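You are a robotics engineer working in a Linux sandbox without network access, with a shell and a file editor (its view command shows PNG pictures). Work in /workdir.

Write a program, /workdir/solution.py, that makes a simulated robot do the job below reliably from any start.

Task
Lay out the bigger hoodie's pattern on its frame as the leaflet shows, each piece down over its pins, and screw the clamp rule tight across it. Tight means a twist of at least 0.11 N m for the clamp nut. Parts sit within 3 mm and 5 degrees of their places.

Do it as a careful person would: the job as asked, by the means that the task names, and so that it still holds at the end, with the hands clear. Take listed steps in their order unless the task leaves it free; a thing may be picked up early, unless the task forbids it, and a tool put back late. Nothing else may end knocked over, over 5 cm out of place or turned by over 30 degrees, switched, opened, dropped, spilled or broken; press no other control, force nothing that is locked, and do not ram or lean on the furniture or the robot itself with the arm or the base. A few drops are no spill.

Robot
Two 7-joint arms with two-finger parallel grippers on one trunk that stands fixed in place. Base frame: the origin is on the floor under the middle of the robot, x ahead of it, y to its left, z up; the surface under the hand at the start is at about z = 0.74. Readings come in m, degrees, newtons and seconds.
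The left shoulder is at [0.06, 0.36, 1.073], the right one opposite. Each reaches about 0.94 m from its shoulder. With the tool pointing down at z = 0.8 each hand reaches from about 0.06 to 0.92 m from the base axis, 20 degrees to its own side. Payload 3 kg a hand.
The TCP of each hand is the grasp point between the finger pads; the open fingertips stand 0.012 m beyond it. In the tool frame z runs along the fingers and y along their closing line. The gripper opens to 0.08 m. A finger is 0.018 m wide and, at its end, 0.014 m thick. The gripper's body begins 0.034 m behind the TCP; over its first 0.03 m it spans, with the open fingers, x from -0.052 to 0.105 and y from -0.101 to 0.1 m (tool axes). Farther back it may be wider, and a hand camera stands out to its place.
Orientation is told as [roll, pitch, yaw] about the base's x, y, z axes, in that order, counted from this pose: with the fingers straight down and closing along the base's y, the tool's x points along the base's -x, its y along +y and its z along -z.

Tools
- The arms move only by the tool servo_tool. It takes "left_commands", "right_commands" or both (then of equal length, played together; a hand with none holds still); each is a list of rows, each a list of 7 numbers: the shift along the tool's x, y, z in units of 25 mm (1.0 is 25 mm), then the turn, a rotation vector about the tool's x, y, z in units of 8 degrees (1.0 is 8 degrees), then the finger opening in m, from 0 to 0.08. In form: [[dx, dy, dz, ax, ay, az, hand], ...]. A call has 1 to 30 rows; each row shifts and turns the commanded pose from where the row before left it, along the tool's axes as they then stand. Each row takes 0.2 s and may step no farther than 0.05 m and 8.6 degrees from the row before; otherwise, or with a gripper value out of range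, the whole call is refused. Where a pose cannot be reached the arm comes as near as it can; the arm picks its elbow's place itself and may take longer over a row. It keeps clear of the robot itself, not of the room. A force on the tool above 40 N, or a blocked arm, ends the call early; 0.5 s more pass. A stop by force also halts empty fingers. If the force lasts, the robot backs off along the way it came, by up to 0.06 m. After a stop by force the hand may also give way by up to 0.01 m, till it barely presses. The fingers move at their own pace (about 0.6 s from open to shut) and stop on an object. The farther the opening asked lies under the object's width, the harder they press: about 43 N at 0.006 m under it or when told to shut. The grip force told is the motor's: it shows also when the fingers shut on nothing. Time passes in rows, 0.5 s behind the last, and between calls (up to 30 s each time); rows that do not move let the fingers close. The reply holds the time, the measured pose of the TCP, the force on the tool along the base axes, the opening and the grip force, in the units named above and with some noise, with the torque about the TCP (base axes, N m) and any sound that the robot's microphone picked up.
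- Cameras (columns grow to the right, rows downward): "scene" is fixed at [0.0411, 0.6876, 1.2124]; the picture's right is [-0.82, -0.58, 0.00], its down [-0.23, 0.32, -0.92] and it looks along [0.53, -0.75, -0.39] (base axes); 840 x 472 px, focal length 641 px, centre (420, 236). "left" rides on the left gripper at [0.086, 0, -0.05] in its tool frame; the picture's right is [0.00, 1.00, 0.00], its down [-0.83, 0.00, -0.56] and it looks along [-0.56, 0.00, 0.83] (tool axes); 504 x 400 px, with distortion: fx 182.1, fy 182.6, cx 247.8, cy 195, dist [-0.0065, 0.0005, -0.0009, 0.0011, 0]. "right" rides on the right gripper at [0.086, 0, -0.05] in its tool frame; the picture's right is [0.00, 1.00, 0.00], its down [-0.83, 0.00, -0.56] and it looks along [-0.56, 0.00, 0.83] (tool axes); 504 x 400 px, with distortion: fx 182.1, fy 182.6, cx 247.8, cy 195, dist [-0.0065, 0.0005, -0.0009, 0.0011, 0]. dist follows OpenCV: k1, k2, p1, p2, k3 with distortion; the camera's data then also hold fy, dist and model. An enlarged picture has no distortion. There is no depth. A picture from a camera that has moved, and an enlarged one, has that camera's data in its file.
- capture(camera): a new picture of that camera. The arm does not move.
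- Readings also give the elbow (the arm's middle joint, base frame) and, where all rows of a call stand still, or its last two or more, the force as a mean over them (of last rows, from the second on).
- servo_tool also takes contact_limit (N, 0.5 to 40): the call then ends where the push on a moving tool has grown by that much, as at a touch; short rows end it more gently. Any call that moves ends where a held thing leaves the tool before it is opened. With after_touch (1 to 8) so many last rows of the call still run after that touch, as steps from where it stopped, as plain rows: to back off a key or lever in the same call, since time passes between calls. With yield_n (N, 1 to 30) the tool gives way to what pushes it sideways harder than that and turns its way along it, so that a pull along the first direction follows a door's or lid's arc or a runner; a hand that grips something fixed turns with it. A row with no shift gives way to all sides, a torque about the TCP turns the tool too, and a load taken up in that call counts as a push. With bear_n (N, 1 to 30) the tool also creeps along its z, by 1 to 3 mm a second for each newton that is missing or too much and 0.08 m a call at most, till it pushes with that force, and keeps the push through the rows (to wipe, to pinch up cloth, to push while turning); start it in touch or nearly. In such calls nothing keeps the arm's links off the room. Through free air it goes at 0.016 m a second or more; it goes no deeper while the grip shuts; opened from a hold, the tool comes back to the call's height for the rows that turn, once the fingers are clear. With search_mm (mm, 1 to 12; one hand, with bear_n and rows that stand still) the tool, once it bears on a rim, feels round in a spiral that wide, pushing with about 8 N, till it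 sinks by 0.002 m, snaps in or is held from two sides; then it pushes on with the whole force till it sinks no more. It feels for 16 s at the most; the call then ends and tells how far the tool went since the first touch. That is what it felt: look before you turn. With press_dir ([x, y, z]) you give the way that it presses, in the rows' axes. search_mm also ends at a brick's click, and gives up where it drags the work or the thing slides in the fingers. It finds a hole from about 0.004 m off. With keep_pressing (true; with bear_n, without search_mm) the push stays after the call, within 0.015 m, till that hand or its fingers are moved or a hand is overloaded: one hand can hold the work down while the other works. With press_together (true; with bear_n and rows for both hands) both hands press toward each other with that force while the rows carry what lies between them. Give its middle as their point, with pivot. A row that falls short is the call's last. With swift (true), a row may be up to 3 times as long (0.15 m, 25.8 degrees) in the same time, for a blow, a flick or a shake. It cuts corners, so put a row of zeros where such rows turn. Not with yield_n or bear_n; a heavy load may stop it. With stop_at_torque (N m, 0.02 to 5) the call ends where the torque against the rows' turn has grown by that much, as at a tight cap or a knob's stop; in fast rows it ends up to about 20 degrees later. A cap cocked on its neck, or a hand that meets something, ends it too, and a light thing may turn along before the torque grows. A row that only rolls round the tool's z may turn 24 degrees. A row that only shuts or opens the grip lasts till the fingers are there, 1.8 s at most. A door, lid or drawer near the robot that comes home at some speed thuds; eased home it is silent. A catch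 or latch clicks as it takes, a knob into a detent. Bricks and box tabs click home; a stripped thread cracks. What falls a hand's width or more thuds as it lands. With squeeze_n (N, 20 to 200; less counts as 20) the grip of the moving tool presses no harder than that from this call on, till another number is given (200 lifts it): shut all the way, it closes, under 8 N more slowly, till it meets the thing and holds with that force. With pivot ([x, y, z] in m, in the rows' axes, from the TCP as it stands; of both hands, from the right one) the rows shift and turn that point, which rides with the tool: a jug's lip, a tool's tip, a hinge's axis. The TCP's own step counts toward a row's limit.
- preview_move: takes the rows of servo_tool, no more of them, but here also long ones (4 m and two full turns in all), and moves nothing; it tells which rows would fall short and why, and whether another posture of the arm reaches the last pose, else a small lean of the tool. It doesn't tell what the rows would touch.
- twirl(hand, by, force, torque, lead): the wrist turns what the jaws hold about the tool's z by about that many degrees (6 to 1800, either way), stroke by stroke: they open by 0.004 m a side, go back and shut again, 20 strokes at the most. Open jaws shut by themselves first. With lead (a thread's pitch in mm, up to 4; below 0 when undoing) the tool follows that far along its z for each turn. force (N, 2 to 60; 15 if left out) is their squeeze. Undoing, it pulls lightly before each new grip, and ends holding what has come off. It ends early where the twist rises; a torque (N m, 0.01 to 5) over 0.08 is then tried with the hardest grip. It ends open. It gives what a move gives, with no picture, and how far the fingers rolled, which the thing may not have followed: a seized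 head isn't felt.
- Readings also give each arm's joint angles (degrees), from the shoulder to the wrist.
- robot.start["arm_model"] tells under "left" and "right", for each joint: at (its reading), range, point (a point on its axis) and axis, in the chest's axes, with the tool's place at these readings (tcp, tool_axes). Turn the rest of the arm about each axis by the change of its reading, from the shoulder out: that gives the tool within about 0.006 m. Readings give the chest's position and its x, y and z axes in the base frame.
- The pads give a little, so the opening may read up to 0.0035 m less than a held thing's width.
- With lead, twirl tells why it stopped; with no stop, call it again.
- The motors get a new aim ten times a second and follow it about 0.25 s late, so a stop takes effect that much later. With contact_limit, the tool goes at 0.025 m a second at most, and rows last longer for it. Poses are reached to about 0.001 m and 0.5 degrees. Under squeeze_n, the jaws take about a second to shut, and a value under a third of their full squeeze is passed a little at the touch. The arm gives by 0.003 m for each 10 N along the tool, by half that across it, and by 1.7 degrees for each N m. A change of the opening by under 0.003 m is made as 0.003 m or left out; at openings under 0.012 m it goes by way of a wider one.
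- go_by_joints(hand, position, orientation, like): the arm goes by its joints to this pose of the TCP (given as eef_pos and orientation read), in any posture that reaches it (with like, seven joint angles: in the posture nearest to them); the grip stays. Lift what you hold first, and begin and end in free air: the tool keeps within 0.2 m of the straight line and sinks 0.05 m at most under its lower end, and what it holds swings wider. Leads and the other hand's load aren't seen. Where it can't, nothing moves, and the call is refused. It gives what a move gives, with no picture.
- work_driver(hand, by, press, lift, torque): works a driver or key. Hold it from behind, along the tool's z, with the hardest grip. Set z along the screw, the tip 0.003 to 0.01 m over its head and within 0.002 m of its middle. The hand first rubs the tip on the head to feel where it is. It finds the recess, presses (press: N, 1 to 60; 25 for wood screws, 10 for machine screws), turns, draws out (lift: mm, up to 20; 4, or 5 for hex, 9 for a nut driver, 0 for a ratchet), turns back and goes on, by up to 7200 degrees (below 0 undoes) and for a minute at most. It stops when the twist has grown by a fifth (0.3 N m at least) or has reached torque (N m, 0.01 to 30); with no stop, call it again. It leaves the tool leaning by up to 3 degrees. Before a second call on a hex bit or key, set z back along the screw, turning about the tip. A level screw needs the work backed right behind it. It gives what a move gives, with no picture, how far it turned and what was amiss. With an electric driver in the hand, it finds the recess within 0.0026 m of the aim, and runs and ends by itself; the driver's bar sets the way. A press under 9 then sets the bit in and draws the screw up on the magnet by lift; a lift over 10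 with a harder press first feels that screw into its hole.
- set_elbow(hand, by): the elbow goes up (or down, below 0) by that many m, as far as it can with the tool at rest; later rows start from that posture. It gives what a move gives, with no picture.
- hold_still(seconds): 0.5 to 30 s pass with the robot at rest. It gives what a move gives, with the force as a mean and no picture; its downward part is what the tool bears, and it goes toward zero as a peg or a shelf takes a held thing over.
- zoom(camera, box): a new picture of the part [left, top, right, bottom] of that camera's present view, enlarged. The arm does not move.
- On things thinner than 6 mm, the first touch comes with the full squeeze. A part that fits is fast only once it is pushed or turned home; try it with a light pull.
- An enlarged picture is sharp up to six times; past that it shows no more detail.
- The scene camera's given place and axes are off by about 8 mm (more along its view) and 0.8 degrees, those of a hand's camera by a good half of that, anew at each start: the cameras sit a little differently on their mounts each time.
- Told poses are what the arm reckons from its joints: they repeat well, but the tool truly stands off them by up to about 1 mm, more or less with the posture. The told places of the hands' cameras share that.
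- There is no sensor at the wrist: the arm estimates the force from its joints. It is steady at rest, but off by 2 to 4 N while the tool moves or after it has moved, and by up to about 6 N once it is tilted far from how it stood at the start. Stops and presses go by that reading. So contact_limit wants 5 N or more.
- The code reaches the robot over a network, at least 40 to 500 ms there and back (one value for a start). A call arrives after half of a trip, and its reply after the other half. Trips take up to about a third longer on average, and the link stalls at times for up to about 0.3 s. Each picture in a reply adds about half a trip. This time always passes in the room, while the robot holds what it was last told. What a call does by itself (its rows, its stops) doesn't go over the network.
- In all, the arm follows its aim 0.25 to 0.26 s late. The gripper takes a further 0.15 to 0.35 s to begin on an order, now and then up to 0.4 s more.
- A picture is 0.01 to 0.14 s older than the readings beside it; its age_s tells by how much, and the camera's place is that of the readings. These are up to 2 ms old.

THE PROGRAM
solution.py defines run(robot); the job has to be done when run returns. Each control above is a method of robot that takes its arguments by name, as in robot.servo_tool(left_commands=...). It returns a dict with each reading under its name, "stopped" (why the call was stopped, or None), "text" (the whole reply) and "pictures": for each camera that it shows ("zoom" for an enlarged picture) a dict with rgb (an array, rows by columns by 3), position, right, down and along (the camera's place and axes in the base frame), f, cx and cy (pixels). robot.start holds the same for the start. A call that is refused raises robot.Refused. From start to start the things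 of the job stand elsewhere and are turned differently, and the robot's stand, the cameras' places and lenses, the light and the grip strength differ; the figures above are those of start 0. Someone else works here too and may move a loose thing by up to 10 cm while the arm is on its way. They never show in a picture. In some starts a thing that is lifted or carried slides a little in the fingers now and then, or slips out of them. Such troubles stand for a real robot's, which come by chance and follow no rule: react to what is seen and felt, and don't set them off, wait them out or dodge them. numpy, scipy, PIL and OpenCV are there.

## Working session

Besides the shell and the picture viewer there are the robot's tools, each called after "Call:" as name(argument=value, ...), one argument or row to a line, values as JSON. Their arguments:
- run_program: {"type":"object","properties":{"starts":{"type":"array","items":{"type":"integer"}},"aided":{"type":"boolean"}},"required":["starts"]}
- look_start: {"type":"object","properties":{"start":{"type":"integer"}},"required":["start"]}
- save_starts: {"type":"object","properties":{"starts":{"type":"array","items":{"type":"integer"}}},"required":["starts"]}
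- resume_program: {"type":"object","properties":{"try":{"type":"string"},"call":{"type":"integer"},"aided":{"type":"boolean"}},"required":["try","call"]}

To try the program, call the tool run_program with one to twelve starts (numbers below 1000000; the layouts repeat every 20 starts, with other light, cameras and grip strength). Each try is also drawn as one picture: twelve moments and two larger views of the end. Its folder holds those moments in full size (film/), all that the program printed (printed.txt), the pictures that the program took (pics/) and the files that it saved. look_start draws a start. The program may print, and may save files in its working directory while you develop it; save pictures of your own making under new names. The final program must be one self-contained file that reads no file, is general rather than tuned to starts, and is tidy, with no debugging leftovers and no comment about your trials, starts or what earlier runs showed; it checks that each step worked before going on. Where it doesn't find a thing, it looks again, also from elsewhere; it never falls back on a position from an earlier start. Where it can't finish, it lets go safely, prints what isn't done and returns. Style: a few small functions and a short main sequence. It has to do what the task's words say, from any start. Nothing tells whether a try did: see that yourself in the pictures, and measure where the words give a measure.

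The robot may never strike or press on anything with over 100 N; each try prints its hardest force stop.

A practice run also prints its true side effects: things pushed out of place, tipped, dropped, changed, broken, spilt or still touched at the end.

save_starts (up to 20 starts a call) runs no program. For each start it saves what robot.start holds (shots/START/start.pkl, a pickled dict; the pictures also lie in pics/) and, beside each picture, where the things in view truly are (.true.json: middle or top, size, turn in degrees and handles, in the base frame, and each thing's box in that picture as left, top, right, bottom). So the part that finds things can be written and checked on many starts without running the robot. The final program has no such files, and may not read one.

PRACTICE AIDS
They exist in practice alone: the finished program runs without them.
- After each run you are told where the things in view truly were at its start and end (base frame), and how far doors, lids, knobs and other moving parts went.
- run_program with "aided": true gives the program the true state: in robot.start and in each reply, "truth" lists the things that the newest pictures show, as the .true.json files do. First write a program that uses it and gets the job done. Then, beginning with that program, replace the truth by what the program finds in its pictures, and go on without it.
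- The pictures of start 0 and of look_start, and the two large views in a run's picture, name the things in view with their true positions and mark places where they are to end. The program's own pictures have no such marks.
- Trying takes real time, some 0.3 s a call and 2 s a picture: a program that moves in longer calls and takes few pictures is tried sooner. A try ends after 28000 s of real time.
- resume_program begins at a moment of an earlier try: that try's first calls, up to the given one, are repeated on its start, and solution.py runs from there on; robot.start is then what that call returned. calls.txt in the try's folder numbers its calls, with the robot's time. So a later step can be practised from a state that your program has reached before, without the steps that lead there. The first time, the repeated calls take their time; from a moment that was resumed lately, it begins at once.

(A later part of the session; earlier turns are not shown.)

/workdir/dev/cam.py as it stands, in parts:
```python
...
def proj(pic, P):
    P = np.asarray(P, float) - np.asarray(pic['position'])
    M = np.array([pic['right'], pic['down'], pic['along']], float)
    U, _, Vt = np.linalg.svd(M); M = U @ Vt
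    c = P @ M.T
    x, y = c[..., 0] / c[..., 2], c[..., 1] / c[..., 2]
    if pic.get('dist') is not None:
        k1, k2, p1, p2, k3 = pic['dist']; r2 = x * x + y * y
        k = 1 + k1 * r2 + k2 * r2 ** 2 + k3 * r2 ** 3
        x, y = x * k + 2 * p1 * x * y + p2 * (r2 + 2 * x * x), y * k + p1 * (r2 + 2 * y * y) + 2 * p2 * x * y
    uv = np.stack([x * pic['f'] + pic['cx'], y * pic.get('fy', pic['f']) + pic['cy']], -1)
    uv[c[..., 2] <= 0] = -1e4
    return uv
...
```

View /workdir/tmp/a.png

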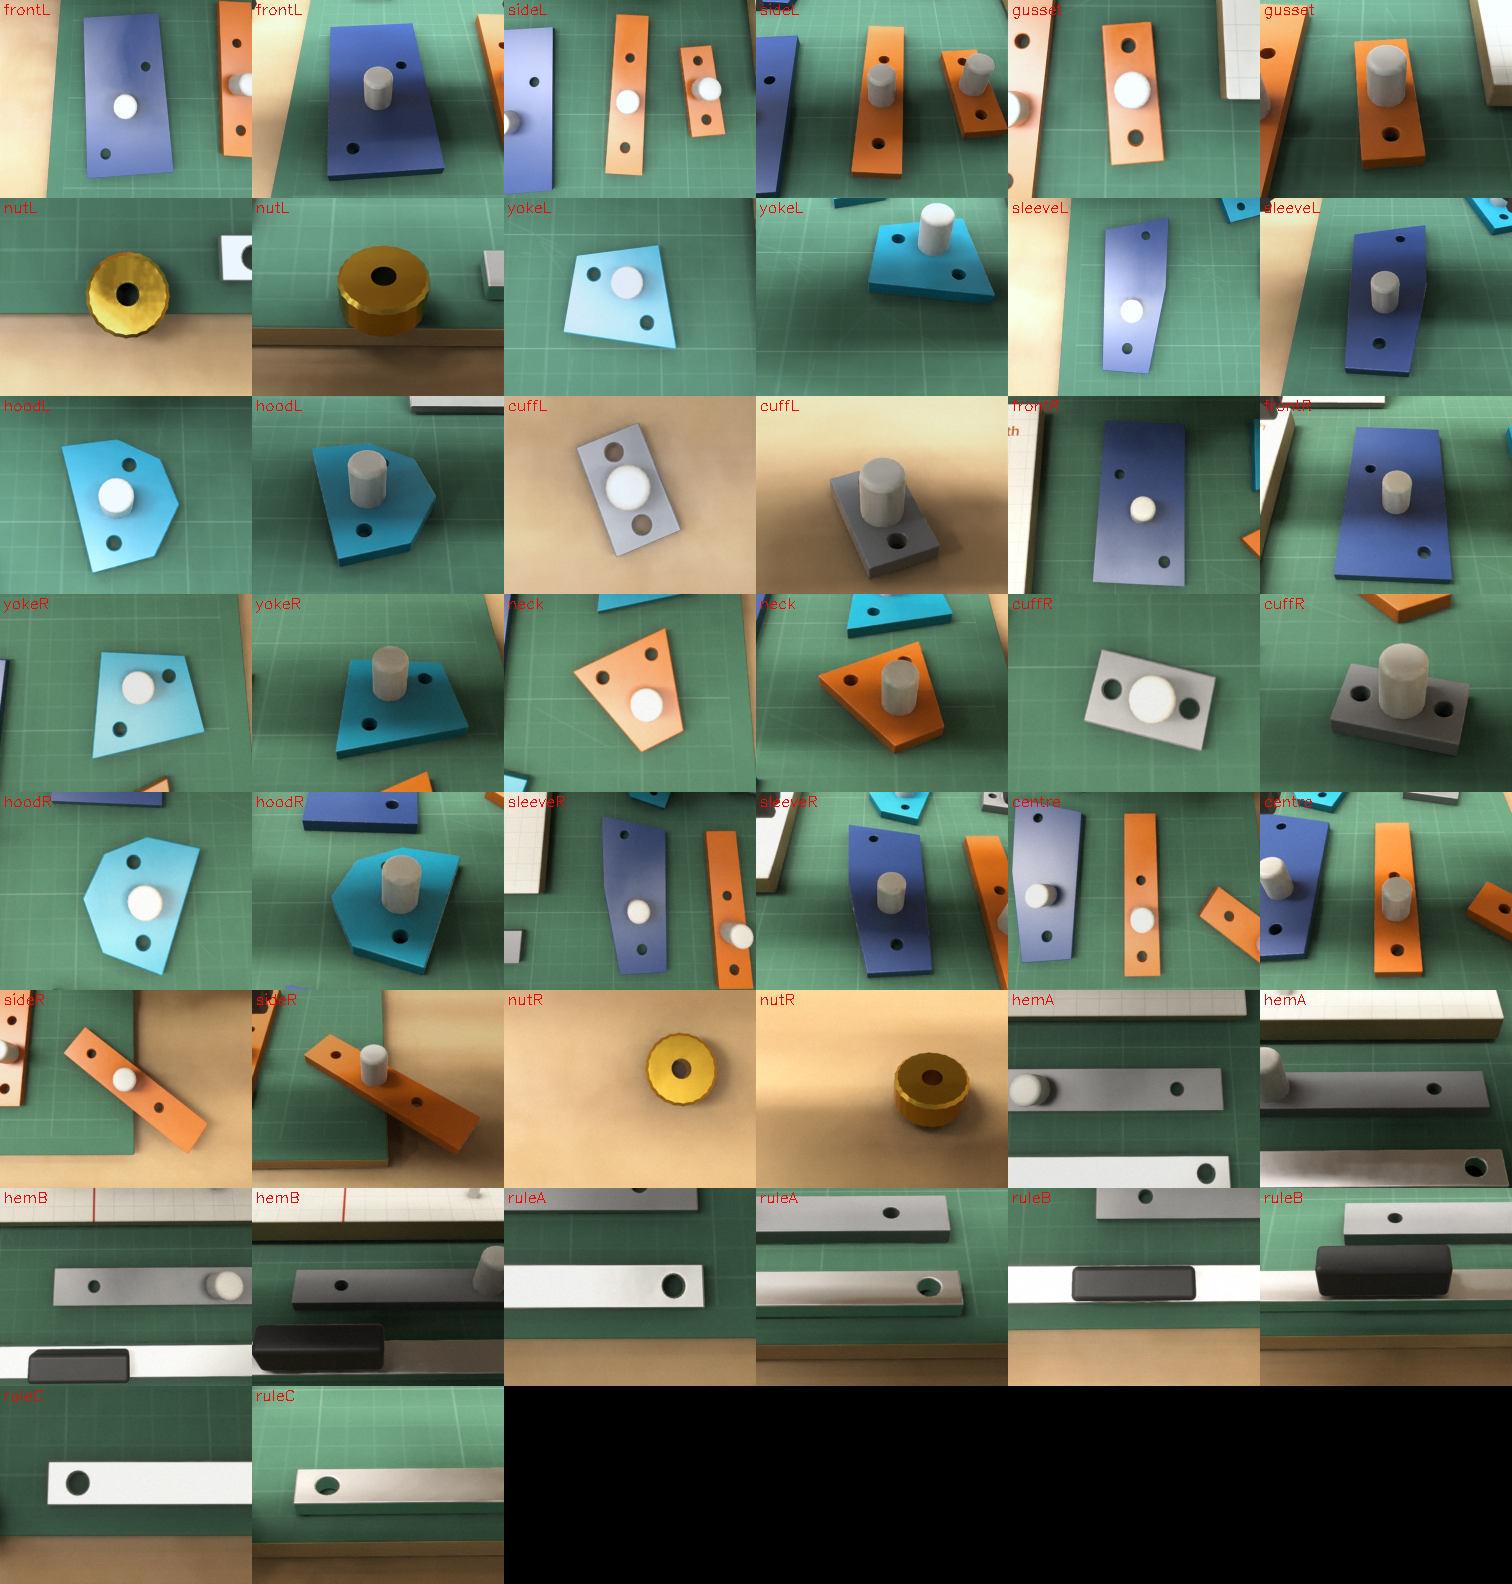

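```bash
cd /workdir; cat > dev/vis0.py <<'EOF'
import numpy as np, cv2
from scipy.spatial import ConvexHull
from scipy.spatial.transform import Rotation as Rot
MM = 1e-3
def pose(p=(0,0,0), R=np.eye(3)):
    T = np.eye(4); T[:3,:3] = R; T[:3,3] = p; return T
def twist(x): return pose(x[:3], Rot.from_rotvec(x[3:6]).as_matrix())
def carry(T, P): return P @ T[:3,:3].T + T[:3,3]
def Rz(d): return Rot.from_euler('z', d, degrees=True).as_matrix()
def ring(c, r, z, n=32):
    a = np.arange(n) * 2 * np.pi / n
    return np.column_stack([c[0] + r * np.cos(a), c[1] + r * np.sin(a), np.full(n, z)])
def lathe(c, prof, n=32): return np.vstack([ring(c, r, z, n) for r, z in prof])
def layer(poly, z): return np.column_stack([np.array(poly, float), np.full(len(poly), z)])
def planes(P):
    return np.unique(np.round(ConvexHull(P).equations, 7), axis=0)
class View:
    def __init__(s, pic, fix=np.eye(4)):
        s.told = pose(pic['position'], Rot.from_matrix(np.column_stack([pic['right'], pic['down'], pic['along']])).as_matrix())
        s.f, s.c = pic['f'], np.array([pic['cx'], pic['cy']]) - 0.5
        s.rgb = pic['rgb']; s.side = pic.get('side'); s.name = pic.get('name')
        s.img = cv2.GaussianBlur(np.log(s.rgb.astype(np.float32) + 25), (0, 0), 0.8)
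        s.fix = fix
    @property
    def T(s): return s.told @ s.fix
    def project(s, P):
        T = s.T; C = (P - T[:3,3]) @ T[:3,:3]
        return C[..., :2] / np.maximum(C[..., 2:], 1e-3) * s.f + s.c
def hidden(eye, P, solids, shrink=0.3*MM):
    out = np.zeros(len(P), bool)
    for E in solids:
        a = E[:, :3] @ eye + E[:, 3] + shrink; b = P @ E[:, :3].T + E[:, 3] + shrink
        with np.errstate(all='ignore'): t = a / (a - b)
        enter = np.where(a > b, t, 0).max(1); leave = np.where(a < b, t, 1).min(1)
        out |= np.maximum(enter, 0) < np.minimum(leave, 1)
    return out
def samples(view, T, shapes, solids, spacing=4):
    S = []
    for k, pts in enumerate(shapes):
        uv = view.project(carry(T, pts))
        a = cv2.convexHull(uv.astype(np.float32), returnPoints=False)[:, 0]; b = np.roll(a, -1)
        seg = uv[b] - uv[a]; L = np.linalg.norm(seg, axis=1) + 1e-9; cum = np.cumsum(L)
        if cum[-1] > 2e4: continue
        s = np.arange(spacing / 2, cum[-1], spacing); i = np.searchsorted(cum, s); t = 1 - (cum[i] - s) / L[i]
        S.append(np.column_stack([np.full(len(s), k), a[i], b[i], t, seg[i, 1] / L[i], -seg[i, 0] / L[i], pts[a[i]] * (1 - t[:, None]) + pts[b[i]] * t[:, None]]))
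    S = np.vstack(S)
    uv = view.project(carry(T, S[:, 6:]))
    h, w = view.img.shape[:2]
    ok = (uv[:, 0] > 3) & (uv[:, 0] < w - 4) & (uv[:, 1] > 3) & (uv[:, 1] < h - 4)
    S, uv = S[ok], uv[ok]
    ok = ~hidden(carry(np.linalg.inv(T), view.T[:3, 3]), S[:, 6:], solids)
    return S[ok], uv[ok]
def edges(view, uv, n, reach):
    o = np.arange(-reach - 1.5, reach + 1.6, 0.5)
    q = (uv[:, None] + o[None, :, None] * n[:, None]).astype(np.float32)
    prof = cv2.remap(view.img, q[..., 0], q[..., 1], cv2.INTER_LINEAR, borderMode=cv2.BORDER_REPLICATE)
    g = np.linalg.norm(prof[:, 4:] - prof[:, :-4], axis=2) / 2; o = o[2:-2]
    peak = (g[:, 1:-1] >= g[:, :-2]) & (g[:, 1:-1] > g[:, 2:])
    sc = np.where(peak, g[:, 1:-1], 0) * np.exp(-0.5 * (o[1:-1] / (0.7 * reach)) ** 2)
    j = sc.argmax(1) + 1; i = np.arange(len(uv))
    l, m, r = g[i, j - 1], g[i, j], g[i, j + 1]
    return o[j] + 0.5 * np.clip(0.5 * (l - r) / (l - 2 * m + r - 1e-9), -1, 1), np.where(sc.max(1) > 0, m, 0)
def draw(view, T, shapes, solids, scale=1):
    im = cv2.resize(view.rgb[..., ::-1], None, fx=scale, fy=scale, interpolation=cv2.INTER_CUBIC)
    S, uv = samples(view, T, shapes, solids)
    for u in uv: cv2.circle(im, tuple(int(v) for v in np.round(((u + .5) * scale - .5) * 16)), 8, (0, 0, 255), -1, cv2.LINE_AA, 4)
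    return im
EOF
cat > dev/calib0.py <<'EOF'
import sys; sys.path.insert(0,'dev')
from vis0 import *
import pickle
from scipy.optimize import least_squares
D = pickle.load(open('dev/data0.pkl','rb'))
V = [View(p) for p in D if p['name']=='frame' and p.get('dist') is None]
px = [(588,95),(646,215),(690,290),(524,327),(634,398),(328,392),(442,554),(536,577),(301,686),(253,794),(353,794),(442,776),(650,783),(483,878),(156,480),(737,68),(738,213),(741,610),(743,790)]
g0 = []
for x,y in px:
    xc = 737+(y-68)*6/722
    g0.append(((474-y+(xc-x)*0.005)/4.16, (xc-x)/4.16))
g0=np.array(g0)
geo = np.r_[g0[:15].ravel(), g0[15:,0], 115,156, 2.5,7,1.4,9, 3,22,2,24]
def model(g):
    P = g[:30].reshape(15,2); hx,hy,r,h1,r2,h2,sr,sh1,sr2,sh2 = g[34:]
    pins = [p for p in P[:14]]+[p*[1,-1] for p in P[:14]]+[(u,0) for u in g[30:34]]
    sh = [layer([(hx,hy),(hx,-hy),(-hx,-hy),(-hx,hy)],0)]+[lathe(p,[(r,0),(r,h1),(r2,h2)]) for p in pins]+[lathe(P[14]*[1,s],[(sr,0),(sr,sh1),(sr2,sh2)]) for s in (1,-1)]
    return [s*MM for s in sh]
fingers = [planes(np.array([[x,s*y,z] for x in (-.016,.016) for y in (.037,.07) for z in (-.04,.015)])) for s in (1,-1)]+[planes(np.array([[x,y,z] for x in (-.04,.035) for y in (-.11,.11) for z in (-.1,-.03)]))]
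mount = pose([0.086,0,-0.05], np.column_stack([[0,1,0],[-np.cos(np.radians(34)),0,-np.sin(np.radians(34))],[-np.sin(np.radians(34)),0,np.cos(np.radians(34))]]))
def fing(v,T):
    M = np.linalg.inv(v.T@np.linalg.inv(mount))@T
    return [E@M for E in fingers]
if __name__=='__main__':
  x = np.r_[0.62,-0.04,0.761,0,0,0, np.zeros(12)]
  per = np.zeros((8,6))
  def fixof(i,x,per): return twist(x[6:12] if V[i].side=='right' else x[12:18])
  # per-station poses first (coarse search), so edges can be matched
  Ts=[]
  for k in range(8):
    vs=V[6*k:6*k+6]; best=(-1,None)
    sh=model(geo)
    for dx in np.arange(-8,9,2):
      for dy in np.arange(-8,9,2):
       for dz in (-4,0,4):
        T=twist(x[:6]+np.array([dx,dy,dz,0,0,0])*MM); sc=0
        for v in vs[::1]:
            key=(id(v)); 
            if not hasattr(v,'S'): v.S=samples(v,twist(x[:6]),sh,fing(v,T),8)[0]; gr=v.img.mean(2); v.G=cv2.GaussianBlur(np.minimum(np.hypot(cv2.Sobel(gr,5,1,0),cv2.Sobel(gr,5,0,1)),.4),(0,0),2)
            uv=v.project(carry(T,v.S[:,6:])).astype(np.float32)
            sc+=cv2.remap(v.G,uv[None,:,0],uv[None,:,1],1).sum()
        if sc>best[0]: best=(sc,np.array([dx,dy,dz,0,0,0])*MM)
    per[k]=best[1]; print(k,best)
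  for it,reach in enumerate([10,8,6,4,3,3,2,2]):
    sh=model(geo); M=[]
    for i,v in enumerate(V):
        T=twist(x[:6]+per[i//6]); S,uv=samples(v,T,sh,fing(v,T))
        d,g=edges(v,uv,S[:,4:6],reach); ok=g>0.03
        off=np.cumsum([0]+[len(s) for s in sh])[S[:,0].astype(int)]
        M.append((off[ok]+S[ok,1].astype(int),off[ok]+S[ok,2].astype(int),S[ok,3:4],S[ok,4:6],(uv+d[:,None]*S[:,4:6])[ok],np.where(S[ok,0]==0,1,1)))
    def res(z,free=it>=1):
        g=z[48:] if free else geo; P=np.vstack(model(g)); out=[]
        for i,(v,(a,b,t,n,q,w)) in enumerate(zip(V,M)):
            out.append(((v.project(carry(twist(x[:6]+z[6*(i//6):6*(i//6)+6]*MM),P[a]*(1-t)+P[b]*t))-q)*n).sum(1))
        return np.concatenate(out+[(z[48:]-geo)*.1,[(z[48+24]-z[48+24])],[(z[48+27]-62)*300]])
    r=least_squares(res,np.r_[per.ravel()/MM,geo],loss='cauchy',f_scale=max(.5,reach/4),max_nfev=8)
    per=r.x[:48].reshape(8,6)*MM; geo=r.x[48:]
    print(reach,np.median(abs(r.fun)))
  np.set_printoptions(precision=2,suppress=True,linewidth=150)
  print(per*1000); print(geo[:30].reshape(15,2).T); print(geo[30:])
  pickle.dump((x,per,geo),open('dev/calib0.pkl','wb'))
  cv2.imwrite('tmp/a.png',np.vstack([np.hstack([draw(V[i],twist(x[:6]+per[i//6]),model(geo),fing(V[i],twist(x[:6])),1.6) for i in r]) for r in ([7,8],[9,11])]))
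EOF
time python3 dev/calib0.py
```

```text
0 (np.float32(214.31804), array([-0.002, -0.004,  0.004,  0.   ,  0.   ,  0.   ]))
1 (np.float32(211.69199), array([-0.002, -0.004,  0.004,  0.   ,  0.   ,  0.   ]))
2 (np.float32(274.78885), array([ 0.002, -0.006,  0.004,  0.   ,  0.   ,  0.   ]))
3 (np.float32(266.4884), array([-0.004,  0.   ,  0.004,  0.   ,  0.   ,  0.   ]))
4 (np.float32(225.73112), array([0.002, 0.   , 0.004, 0.   , 0.   , 0.   ]))
5 (np.float32(207.38815), array([0.002, 0.   , 0.004, 0.   , 0.   , 0.   ]))
6 (np.float32(297.9027), array([0.004, 0.002, 0.004, 0.   , 0.   , 0.   ]))
7 (np.float32(280.15842), array([0.002, 0.   , 0.004, 0.   , 0.   , 0.   ]))
10 0.9622674528891071
8 0.3378984152652636
6 0.22237432691526404
4 0.2079473044874122
3 0.18881907238290271
3 0.18724201989166667
2 0.17359585851546083
2 0.1706251649820563
[[-2.02 -4.81  5.17  2.57  6.72  8.08]
 [-2.25 -4.38  4.51  0.95  5.44  8.26]
 [ 2.9  -5.44  4.96 -5.93  6.    7.88]
 [-4.52 -0.06  4.98  5.92  1.4   7.55]
 [ 2.85  0.18  5.11  5.49 -1.29 -1.2 ]
 [ 2.11  0.02  5.34  5.9  -1.78 -0.92]
 [ 3.15  1.07  5.13  6.42  3.59 -1.19]
 [ 0.85  0.25  5.36  2.16 -0.98 -0.69]]
[[ 90.93  61.92  43.94  34.93  17.98  19.99 -19.96 -25.97 -50.93 -75.93 -75.93 -71.93 -73.9  -95.94  -1.  ]
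 [ 35.96  21.97  11.99  50.95  24.96  97.91  71.44  48.97 104.96 116.97  92.99  71.43  22.02  61.99 139.88]]
[ 97.01  61.96 -33.95 -75.87 113.64 154.59   2.46   7.66   1.45   8.87   2.94  22.86   1.93  24.56]
real	0m24.569s
user	0m29.895s
sys	0m0.804s
```

View /workdir/tmp/a.png

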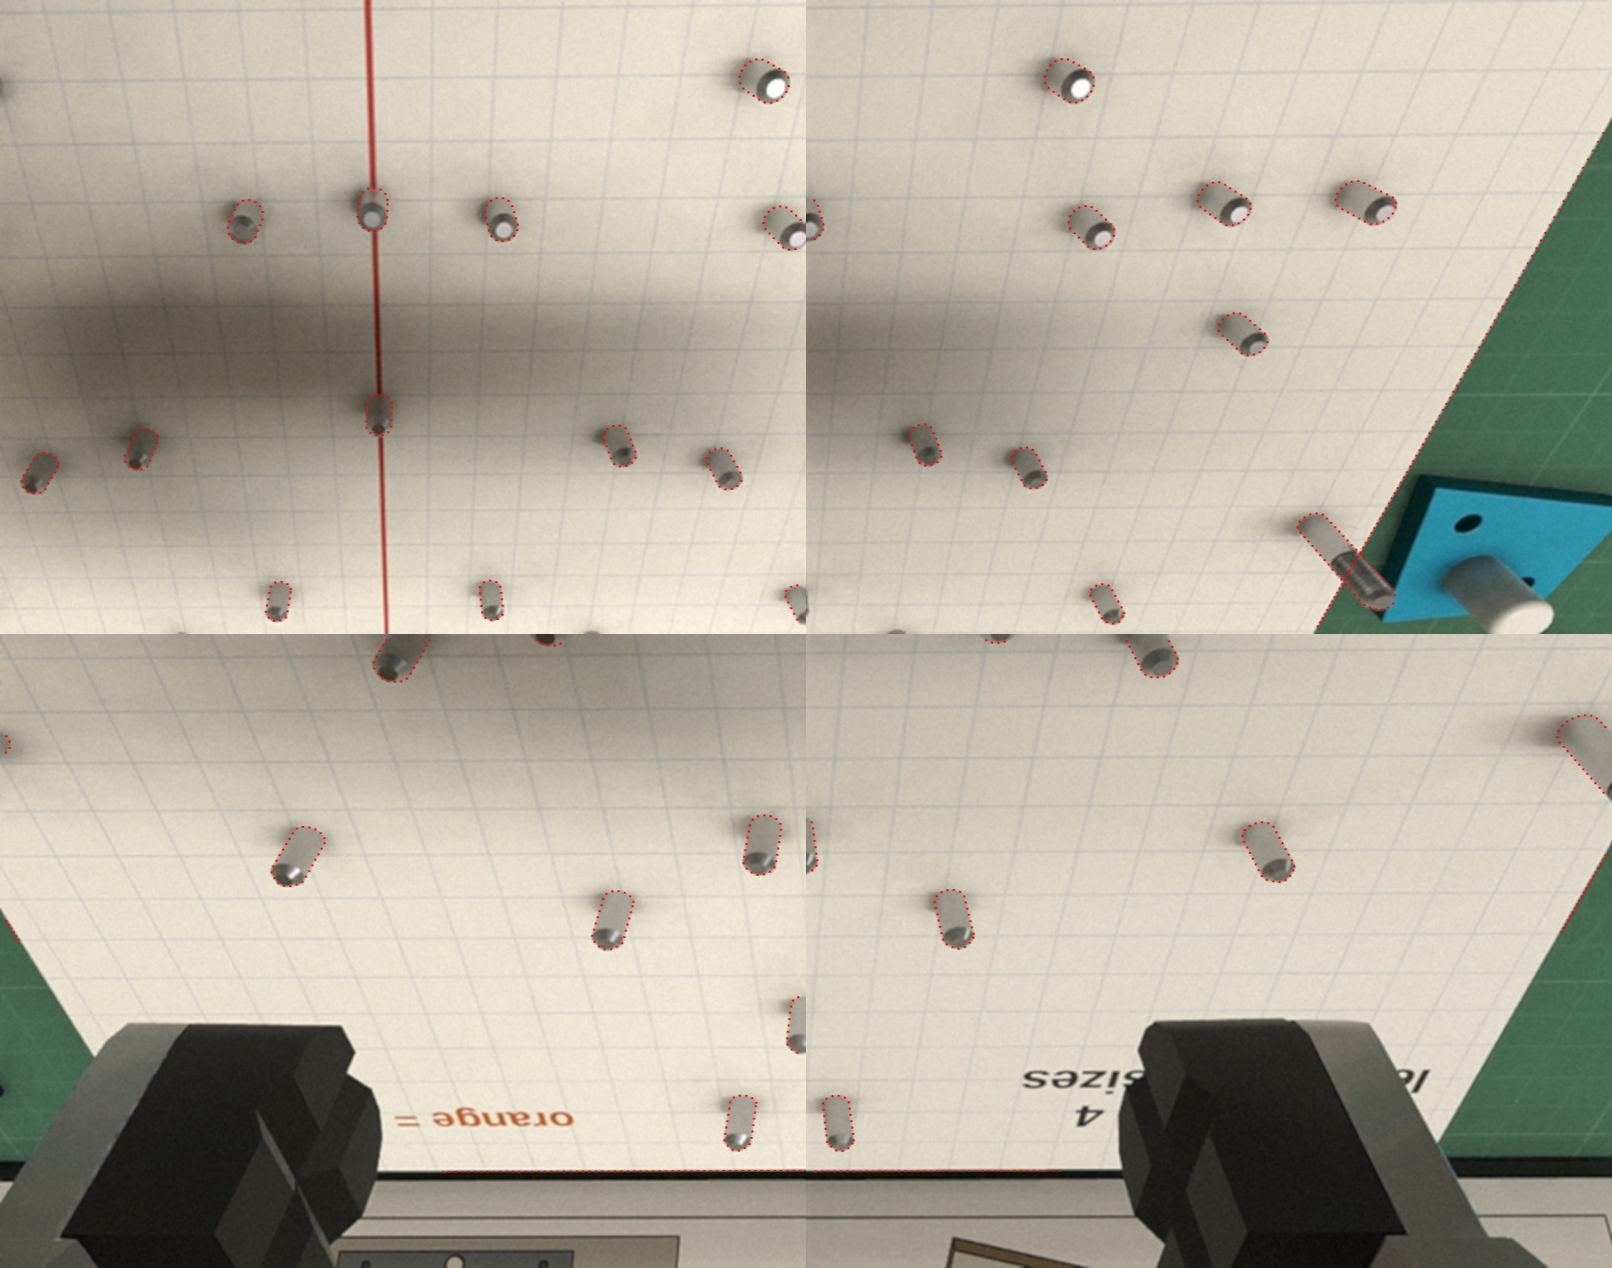

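```bash
cd /workdir; cat > dev/geo0.py <<'EOF'
import sys; sys.path.insert(0,'dev')
from vis0 import *
import pickle
from scipy.optimize import least_squares
np.set_printoptions(precision=2,suppress=True,linewidth=170)
D = pickle.load(open('dev/data0.pkl','rb'))
I = {'frontL':([(84,17),(158,14),(173,171),(87,178)],[(146,66),(105,154)],(125,106),[(-26,-49),(-74,-22)]),
'sideL':([(617,15),(648,15),(642,175),(605,174)],[(630,58),(625,147)],(627,101),[(-20,71.5),(-72,71.5)]),
'gusset':([(1102,25),(1151,22),(1164,160),(1112,165)],[(1128,45),(1135,137)],(1132,90),[(97,0),(62,0)]),
'yokeL':([(577,256),(658,245),(676,348),(564,332)],[(594,274),(647,323)],(627,283),[(35,51),(18,25)]),
'sleeveL':([(1105,228),(1168,217),(1167,287),(1149,373),(1103,371)],[(1146,236),(1127,349)],(1131,311),[(20,98),(-51,105)]),
'hoodL':([(62,447),(117,440),(160,460),(179,503),(155,556),(93,572)],[(129,465),(114,543)],(116,495),[(91,-36),(62,-22)]),
'cuffR':([(1102,650),(1216,677),(1202,750),(1085,721)],[(1112,689),(1189,708)],(1152,699),[(-76,117),(-76,93)]),
'neck':([(573,671),(666,629),(684,731),(642,752)],[(603,677),(651,654)],(646,705),[(44,12),(44,-12)]),
'centre':([(1124,813),(1155,813),(1161,976),(1124,976)],[(1141,880),(1142,956)],(1142,919),[(-34,0),(-76,0)]),
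'frontR':([(1104,420),(1185,424),(1185,586),(1093,582)],[(1119,474),(1164,562)],(1143,509),[(-26,49),(-74,22)]),
'yokeR':([(102,652),(184,656),(204,731),(93,758)],[(169,676),(120,729)],(138,687),[(35,-51),(18,-25)]),
'hoodR':([(200,849),(147,838),(104,855),(83,899),(103,953),(162,974)],[(134,862),(143,943)],(145,902),[(91,36),(62,22)]),
'sleeveR':([(603,816),(666,830),(667,971),(621,974),(604,887)],[(624,834),(642,949)],(638,911),[(20,-98),(-51,-105)]),
'sideR':([(85,1027),(207,1123),(188,1153),(64,1053)],[(159,1107),(91,1053)],(124,1079),[(-20,-71.5),(-72,-71.5)]),
}
def back(v,uv,z):
    uv=np.array(uv,float).reshape(-1,2); uv=np.array([503,395])-np.column_stack([uv[:,0]%252,uv[:,1]%198])*2
    d=np.column_stack([(uv-v.c)/v.f,np.ones(len(uv))])@v.T[:3,:3].T; return v.T[:3,3]+d*((z-v.T[2,3])/d[:,2])[:,None]
ims=[]
for name,(c,h,k,pins) in I.items():
    V=[View(p) for p in D if p['name']==name]
    if name=='yokeL': V=V[:1]
    z=0.758
    C,H,K=back(V[0],c,z),back(V[0],h,z),back(V[0],k,z+.018)
    pins=np.array(pins,float); a=np.degrees(np.arctan2(*(H[0]-H[1])[1::-1])-np.arctan2(*(pins[0]-pins[1])[::-1]))
    o=np.r_[pins.mean(0),5]*MM
    T0=pose(H.mean(0),Rz(a)); 
    loc=lambda P:(carry(np.linalg.inv(T0),P)[:,:2]/MM+pins.mean(0))
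    geo=np.r_[loc(C).ravel(),loc(K)[0],5,3,6,22,5,23]; n=len(c)
    def model(g):
        poly=g[:2*n].reshape(-1,2); kx,ky,t,hr,kr,kh,kr2,kh2=g[2*n:]
        return [s*MM-o for s in [layer(poly,5),layer(poly,5-t),ring(pins[0],hr,5),ring(pins[1],hr,5),lathe((kx,ky),[(kr,5),(kr,kh),(kr2,kh2)])]]
    per=np.zeros((len(V),6))
    for it,reach in enumerate([10,8,8,6,4,3,3,2,2]):
        sh=model(geo); M=[]; sol=[planes(np.vstack(sh[:2])),planes(sh[4])]
        for i,v in enumerate(V):
            S,uv=samples(v,T0@twist(per[i]),sh,sol); d,g=edges(v,uv,S[:,4:6],reach); ok=g>0.02
            off=np.cumsum([0]+[len(s) for s in sh])[S[:,0].astype(int)]
            M.append((off[ok]+S[ok,1].astype(int),off[ok]+S[ok,2].astype(int),S[ok,3:4],S[ok,4:6],(uv+d[:,None]*S[:,4:6])[ok]))
        m=6*len(V)
        def res(z):
            P=np.vstack(model(z[m:]))
            return np.concatenate([((v.project(carry(T0@twist(z[6*i:6*i+6]*MM),P[a]*(1-t)+P[b]*t))-q)*nn).sum(1) for i,(v,(a,b,t,nn,q)) in enumerate(zip(V,M))]+[(z[m:]-geo)*(.3 if it>1 else 10),z[3:5]*.1,[(z[-1]-23)*.3]])
        r=least_squares(res,np.r_[per.ravel()/MM,geo],loss='cauchy',f_scale=max(.5,reach/4),max_nfev=10)
        per=r.x[:m].reshape(-1,6)*MM; geo=r.x[m:]
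    print(name,round(np.median(abs(r.fun)),2),geo[:2*n].reshape(-1,2).round(1).tolist(),geo[2*n:], 'z',[(T0@twist(p))[2,3].round(4) for p in per])
    ims+=[cv2.resize(draw(v,T0@twist(p),model(geo),sol),(252,198),interpolation=cv2.INTER_AREA) for v,p in zip(V,per)]
ims+=[ims[0]*0]*(30-len(ims))
cv2.imwrite('tmp/a.png',np.vstack([np.hstack(ims[i:i+6]) for i in range(0,30,6)]))
cv2.imwrite('tmp/b.png',np.vstack([np.hstack([D[i]['rgb'][::-1,::-1,::-1] for i in r]) for r in ([6,7,33],[38,39,41])]))
EOF
time python3 dev/geo0.py
```

```text
frontL 0.08 [[7.9, -11.1], [8.0, -60.0], [-86.0, -60.0], [-86.0, -11.0]] [-47.99 -34.99   0.01   2.83   6.48  20.74   5.89  21.56] z [np.float64(0.7581), np.float64(0.759)]
sideL 0.13 [[8.1, 82.0], [8.1, 61.0], [-85.9, 61.0], [-86.0, 81.9]] [-46.05  71.45  -0.01   2.88   6.45  20.74   3.44  24.25] z [np.float64(0.7582), np.float64(0.7596)]
gusset 0.22 [[105.9, 10.2], [106.1, -9.8], [52.9, -10.1], [52.8, 9.9]] [79.55  0.15  5.16  2.84  6.47 20.2   6.17 21.15] z [np.float64(0.7574), np.float64(0.7593)]
yokeL 0.07 [[41.9, 59.8], [51.8, 24.2], [9.4, 11.5], [9.4, 59.9]] [32.99 35.92  5.    3.08  6.31 22.01  5.   23.  ] z [np.float64(0.7585)]
sleeveL 0.15 [[22.1, 125.6], [34.1, 83.2], [-14.8, 83.3], [-63.7, 91.5], [-63.7, 118.7]] [-28.15 104.01   0.     2.91   6.44  20.02   6.02  20.88] z [np.float64(0.7579), np.float64(0.7605)]
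hoodL 0.12 [[106.1, -11.0], [102.8, -34.2], [89.9, -49.0], [69.9, -50.9], [52.9, -35.9], [53.0, -10.9]] [ 77.08 -27.19   0.01   2.93   6.55  20.32   6.21  21.11] z [np.float64(0.7568), np.float64(0.7588)]
cuffR 0.19 [[-65.2, 123.0], [-65.1, 87.0], [-87.1, 86.9], [-87.1, 123.0]] [-75.72 105.04   5.3    2.83   6.57  13.21   6.29  20.96] z [np.float64(0.7588), np.float64(0.7579)]
neck 0.16 [[51.8, 22.8], [52.0, -23.0], [9.0, -9.9], [9.2, 9.9]] [26.04 -0.02  5.3   2.94  6.41 20.7   6.15 21.25] z [np.float64(0.7588), np.float64(0.7586)]
centre 0.18 [[8.1, 10.1], [8.3, -10.1], [-85.9, -10.1], [-86.0, 10.0]] [-55.04   0.19   5.18   2.85   6.45  20.81   5.06  22.53] z [np.float64(0.7588), np.float64(0.7585)]
frontR 0.13 [[7.7, 60.0], [7.7, 11.3], [-85.9, 10.9], [-86.0, 59.7]] [-47.88  34.92   0.     2.92   6.59  20.07   6.19  21.16] z [np.float64(0.7589), np.float64(0.7581)]
yokeR 0.12 [[51.7, -23.9], [41.9, -59.9], [9.0, -60.1], [8.9, -11.0]] [ 33.11 -36.06   5.33   2.86   6.59  17.55   6.35  21.04] z [np.float64(0.758), np.float64(0.7577)]
hoodR 0.13 [[105.6, 11.2], [102.8, 34.0], [89.9, 48.8], [70.0, 50.7], [53.3, 36.0], [53.2, 11.3]] [76.92 27.24  0.    3.01  6.38 20.18  6.03 20.94] z [np.float64(0.7594), np.float64(0.7601)]
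sleeveR 0.14 [[33.8, -83.1], [22.1, -125.7], [-63.7, -118.9], [-63.8, -91.4], [-12.9, -83.3]] [ -28.05 -104.03   -0.      2.86    6.51   19.3     6.32   20.67] z [np.float64(0.7588), np.float64(0.7589)]
sideR 0.14 [[-85.9, -61.0], [8.1, -61.1], [8.4, -82.1], [-85.9, -82.0]] [-46.17 -71.31   0.01   2.83   6.66  18.08   6.23  21.35] z [np.float64(0.7588), np.float64(0.7571)]
real	0m8.626s
user	0m15.490s
sys	0m0.138s
```

View /workdir/tmp/b.png

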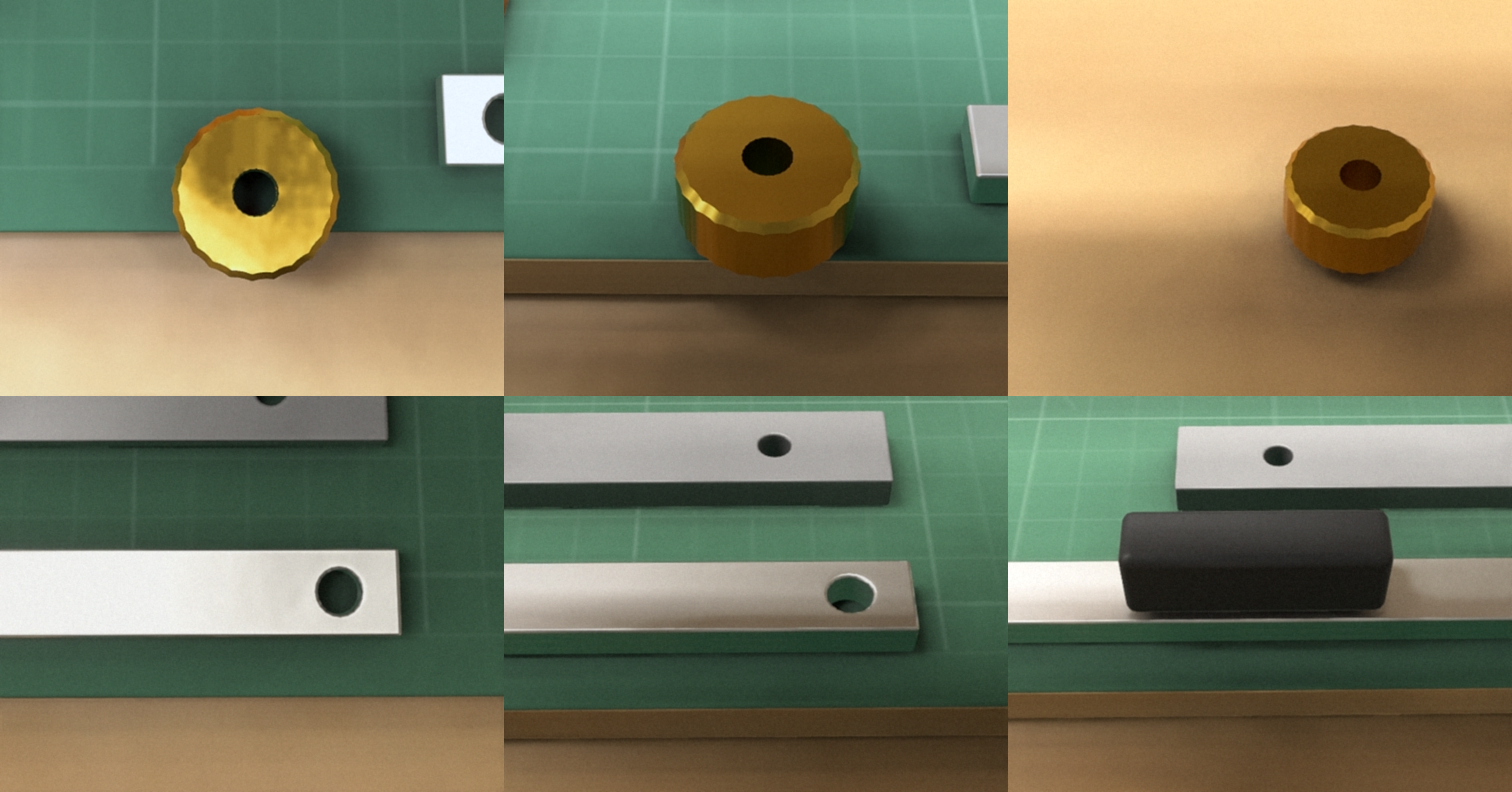

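```bash
cd /workdir; sed -i 's/loc(K)\[0\],5,3,6,22,5,23\]/loc(K)[0],7,2.9,6.5,20,5.8,21]/; s/\[10,8,8,6,4,3,3,2,2\]/[10,8,8,6,4,3,3,2,2]/; s/(z\[-1\]-23)\*.3/(z[-1]-21)*.3/; s/(.3 if it>1 else 10)/(.3 if it>3 else 30)/' dev/geo0.py; python3 dev/geo0.py | sed 's/\[\[.*\]\]//; s/np.float64//g'
cat > dev/geo1.py <<'EOF'
import sys; sys.path.insert(0,'dev')
from vis0 import *
import pickle
from scipy.optimize import least_squares
np.set_printoptions(precision=2,suppress=True,linewidth=170)
D = pickle.load(open('dev/data0.pkl','rb'))
def back(v,uv,z):
    uv=np.array([503,395])-np.array(uv,float).reshape(-1,2)
    d=np.column_stack([(uv-v.c)/v.f,np.ones(len(uv))])@v.T[:3,:3].T; return v.T[:3,3]+d*((z-v.T[2,3])/d[:,2])[:,None]
def run(V,T0,geo,model,sol,shared=False,reaches=[14,10,8,6,4,3,3,2,2],tilt=.3):
    per=np.zeros((len(V),6))
    for it,reach in enumerate(reaches):
        sh=model(geo); M=[]; so=sol(sh)
        for i,v in enumerate(V):
            S,uv=samples(v,T0@twist(per[i]),sh,so); d,g=edges(v,uv,S[:,4:6],reach); ok=g>0.02
            off=np.cumsum([0]+[len(s) for s in sh])[S[:,0].astype(int)]
            M.append((off[ok]+S[ok,1].astype(int),off[ok]+S[ok,2].astype(int),S[ok,3:4],S[ok,4:6],(uv+d[:,None]*S[:,4:6])[ok]))
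        m=6*len(V)
        def res(z):
            P=np.vstack(model(z[m:])); Z=z[:m].reshape(-1,6)
            return np.concatenate([((v.project(carry(T0@twist(z[6*i:6*i+6]*MM),P[a]*(1-t)+P[b]*t))-q)*nn).sum(1) for i,(v,(a,b,t,nn,q)) in enumerate(zip(V,M))]+[(z[m:]-geo)*(.3 if it>1 else 3),np.tile(Z[:,3:5].ravel()*tilt,5),np.tile(((Z-Z.mean(0))*[1,1,1,.2,.2,.2]).ravel(),20)])
        r=least_squares(res,np.r_[per.ravel()/MM,geo],loss='cauchy',f_scale=max(.5,reach/4),max_nfev=10)
        per=r.x[:m].reshape(-1,6)*MM; geo=r.x[m:]
    print(round(np.median(abs(r.fun)),2),geo,'\n',np.array([(T0@twist(p))[:3,3] for p in per]).mean(0)/MM)
    return [draw(v,T0@twist(p),model(geo),so) for v,p in zip(V,per)]
ims=[]
for n,uv in (('nutL',(255,193)),('nutR',(354,158))):
    V=[View(p) for p in D if p['name']==n]
    T0=pose(back(V[0],uv,0.7635 if n=='nutL' else .7545)[0])
    ims+=run(V,T0,np.array([12,1,12,3.1]),lambda g:[lathe((0,0),[(g[0]-g[1],-g[2]),(g[0],-g[2]+g[1]),(g[0],-g[1]),(g[0]-g[1],0)])*MM,ring((0,0),g[3],0)*MM],lambda sh:[planes(sh[0])])
V=[View(p) for p in D if p['name'].startswith('rule')]
a=back(V[0],(339,196),.7565)[0]; b=back(V[4],(155,194),.7565)[0]; print(a,b,np.linalg.norm(a-b))
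def rule(g):
    w,l,t,hr,hw,hl,hh,rr=g; box=lambda x,y:[(x,y),(x,-y),(-x,-y),(-x,y)]
    h=np.vstack([layer(box(hw-i,hl-j),z) for i,j,z in [(rr,rr,0),(0,rr,rr),(rr,0,rr),(0,rr,hh-rr),(rr,0,hh-rr),(rr,rr,hh)]])
    return [s*MM for s in [layer(box(w,l),0),layer(box(w,l),-t),ring((0,140),hr,0),ring((0,-140),hr,0),h]]
ims+=run(V,pose((a+b)/2),np.array([7,150,5,3.8,6,22,14,1]),rule,lambda sh:[planes(np.vstack(sh[:2])),planes(sh[4])])
cv2.imwrite('tmp/a.png',np.vstack([np.hstack([ims[i] for i in r]) for r in ([1,3,5],[6,7,9])]))
EOF
python3 dev/geo1.py
```

```text
frontL 0.08  [-47.99 -34.99   0.01   2.84   6.5   20.36   6.27  21.15] z [(0.7581), (0.759)]
sideL 0.17  [-46.02  71.42   5.18   2.88   6.54  12.58   5.76  21.34] z [(0.7584), (0.7596)]
gusset 0.22  [79.53  0.15  5.15  2.84  6.46 20.2   6.17 21.13] z [(0.7575), (0.7594)]
yokeL 0.07  [33.06 35.92  7.    3.08  6.4  19.84  5.8  21.  ] z [(0.7585)]
sleeveL 0.15  [-28.14 104.01   5.18   2.91   6.44  20.05   6.03  20.91] z [(0.7579), (0.7604)]
hoodL 0.19  [ 77.19 -27.25   5.45   2.93   6.63  17.9    6.56  20.96] z [(0.756), (0.7577)]
cuffR 0.16  [-75.72 105.03   5.29   2.83   6.57  18.7    6.37  20.89] z [(0.7588), (0.7579)]
neck 0.15  [26.05 -0.08  5.32  2.93  6.5  18.14  6.22 21.11] z [(0.7587), (0.7585)]
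centre 0.18  [-55.01   0.15   5.23   2.85   6.53  18.37   6.21  21.13] z [(0.7589), (0.7585)]
frontR 0.13  [-47.88  34.92   5.25   2.92   6.59  20.09   6.2   21.14] z [(0.7589), (0.7581)]
yokeR 0.12  [ 33.13 -36.06   5.32   2.86   6.59  17.3    6.35  21.05] z [(0.7579), (0.7577)]
hoodR 0.18  [76.98 27.21  5.12  2.99  6.42 19.18  6.24 20.89] z [(0.7593), (0.7595)]
sleeveR 0.17  [ -28.1  -104.03    5.29    2.87    6.49   20.08    6.09   20.88] z [(0.7587), (0.7591)]
sideR 0.17  [-46.34 -71.02   5.39   2.85   6.81  13.38   6.18  21.13] z [(0.759), (0.757)]
0.03 [11.76  0.54 11.56  3.37] 
 [433.95 143.16 764.58]
0.05 [11.75  0.79 11.76  3.34] 
 [ 546.04 -507.08  755.11]
[ 0.44 -0.18  0.76] [0.44 0.1  0.76] 0.28023840952165835
0.32 [  6.98 149.99   5.44   3.75   4.35  20.33  12.02  -1.55] 
 [439.94 -39.96 756.45]
```

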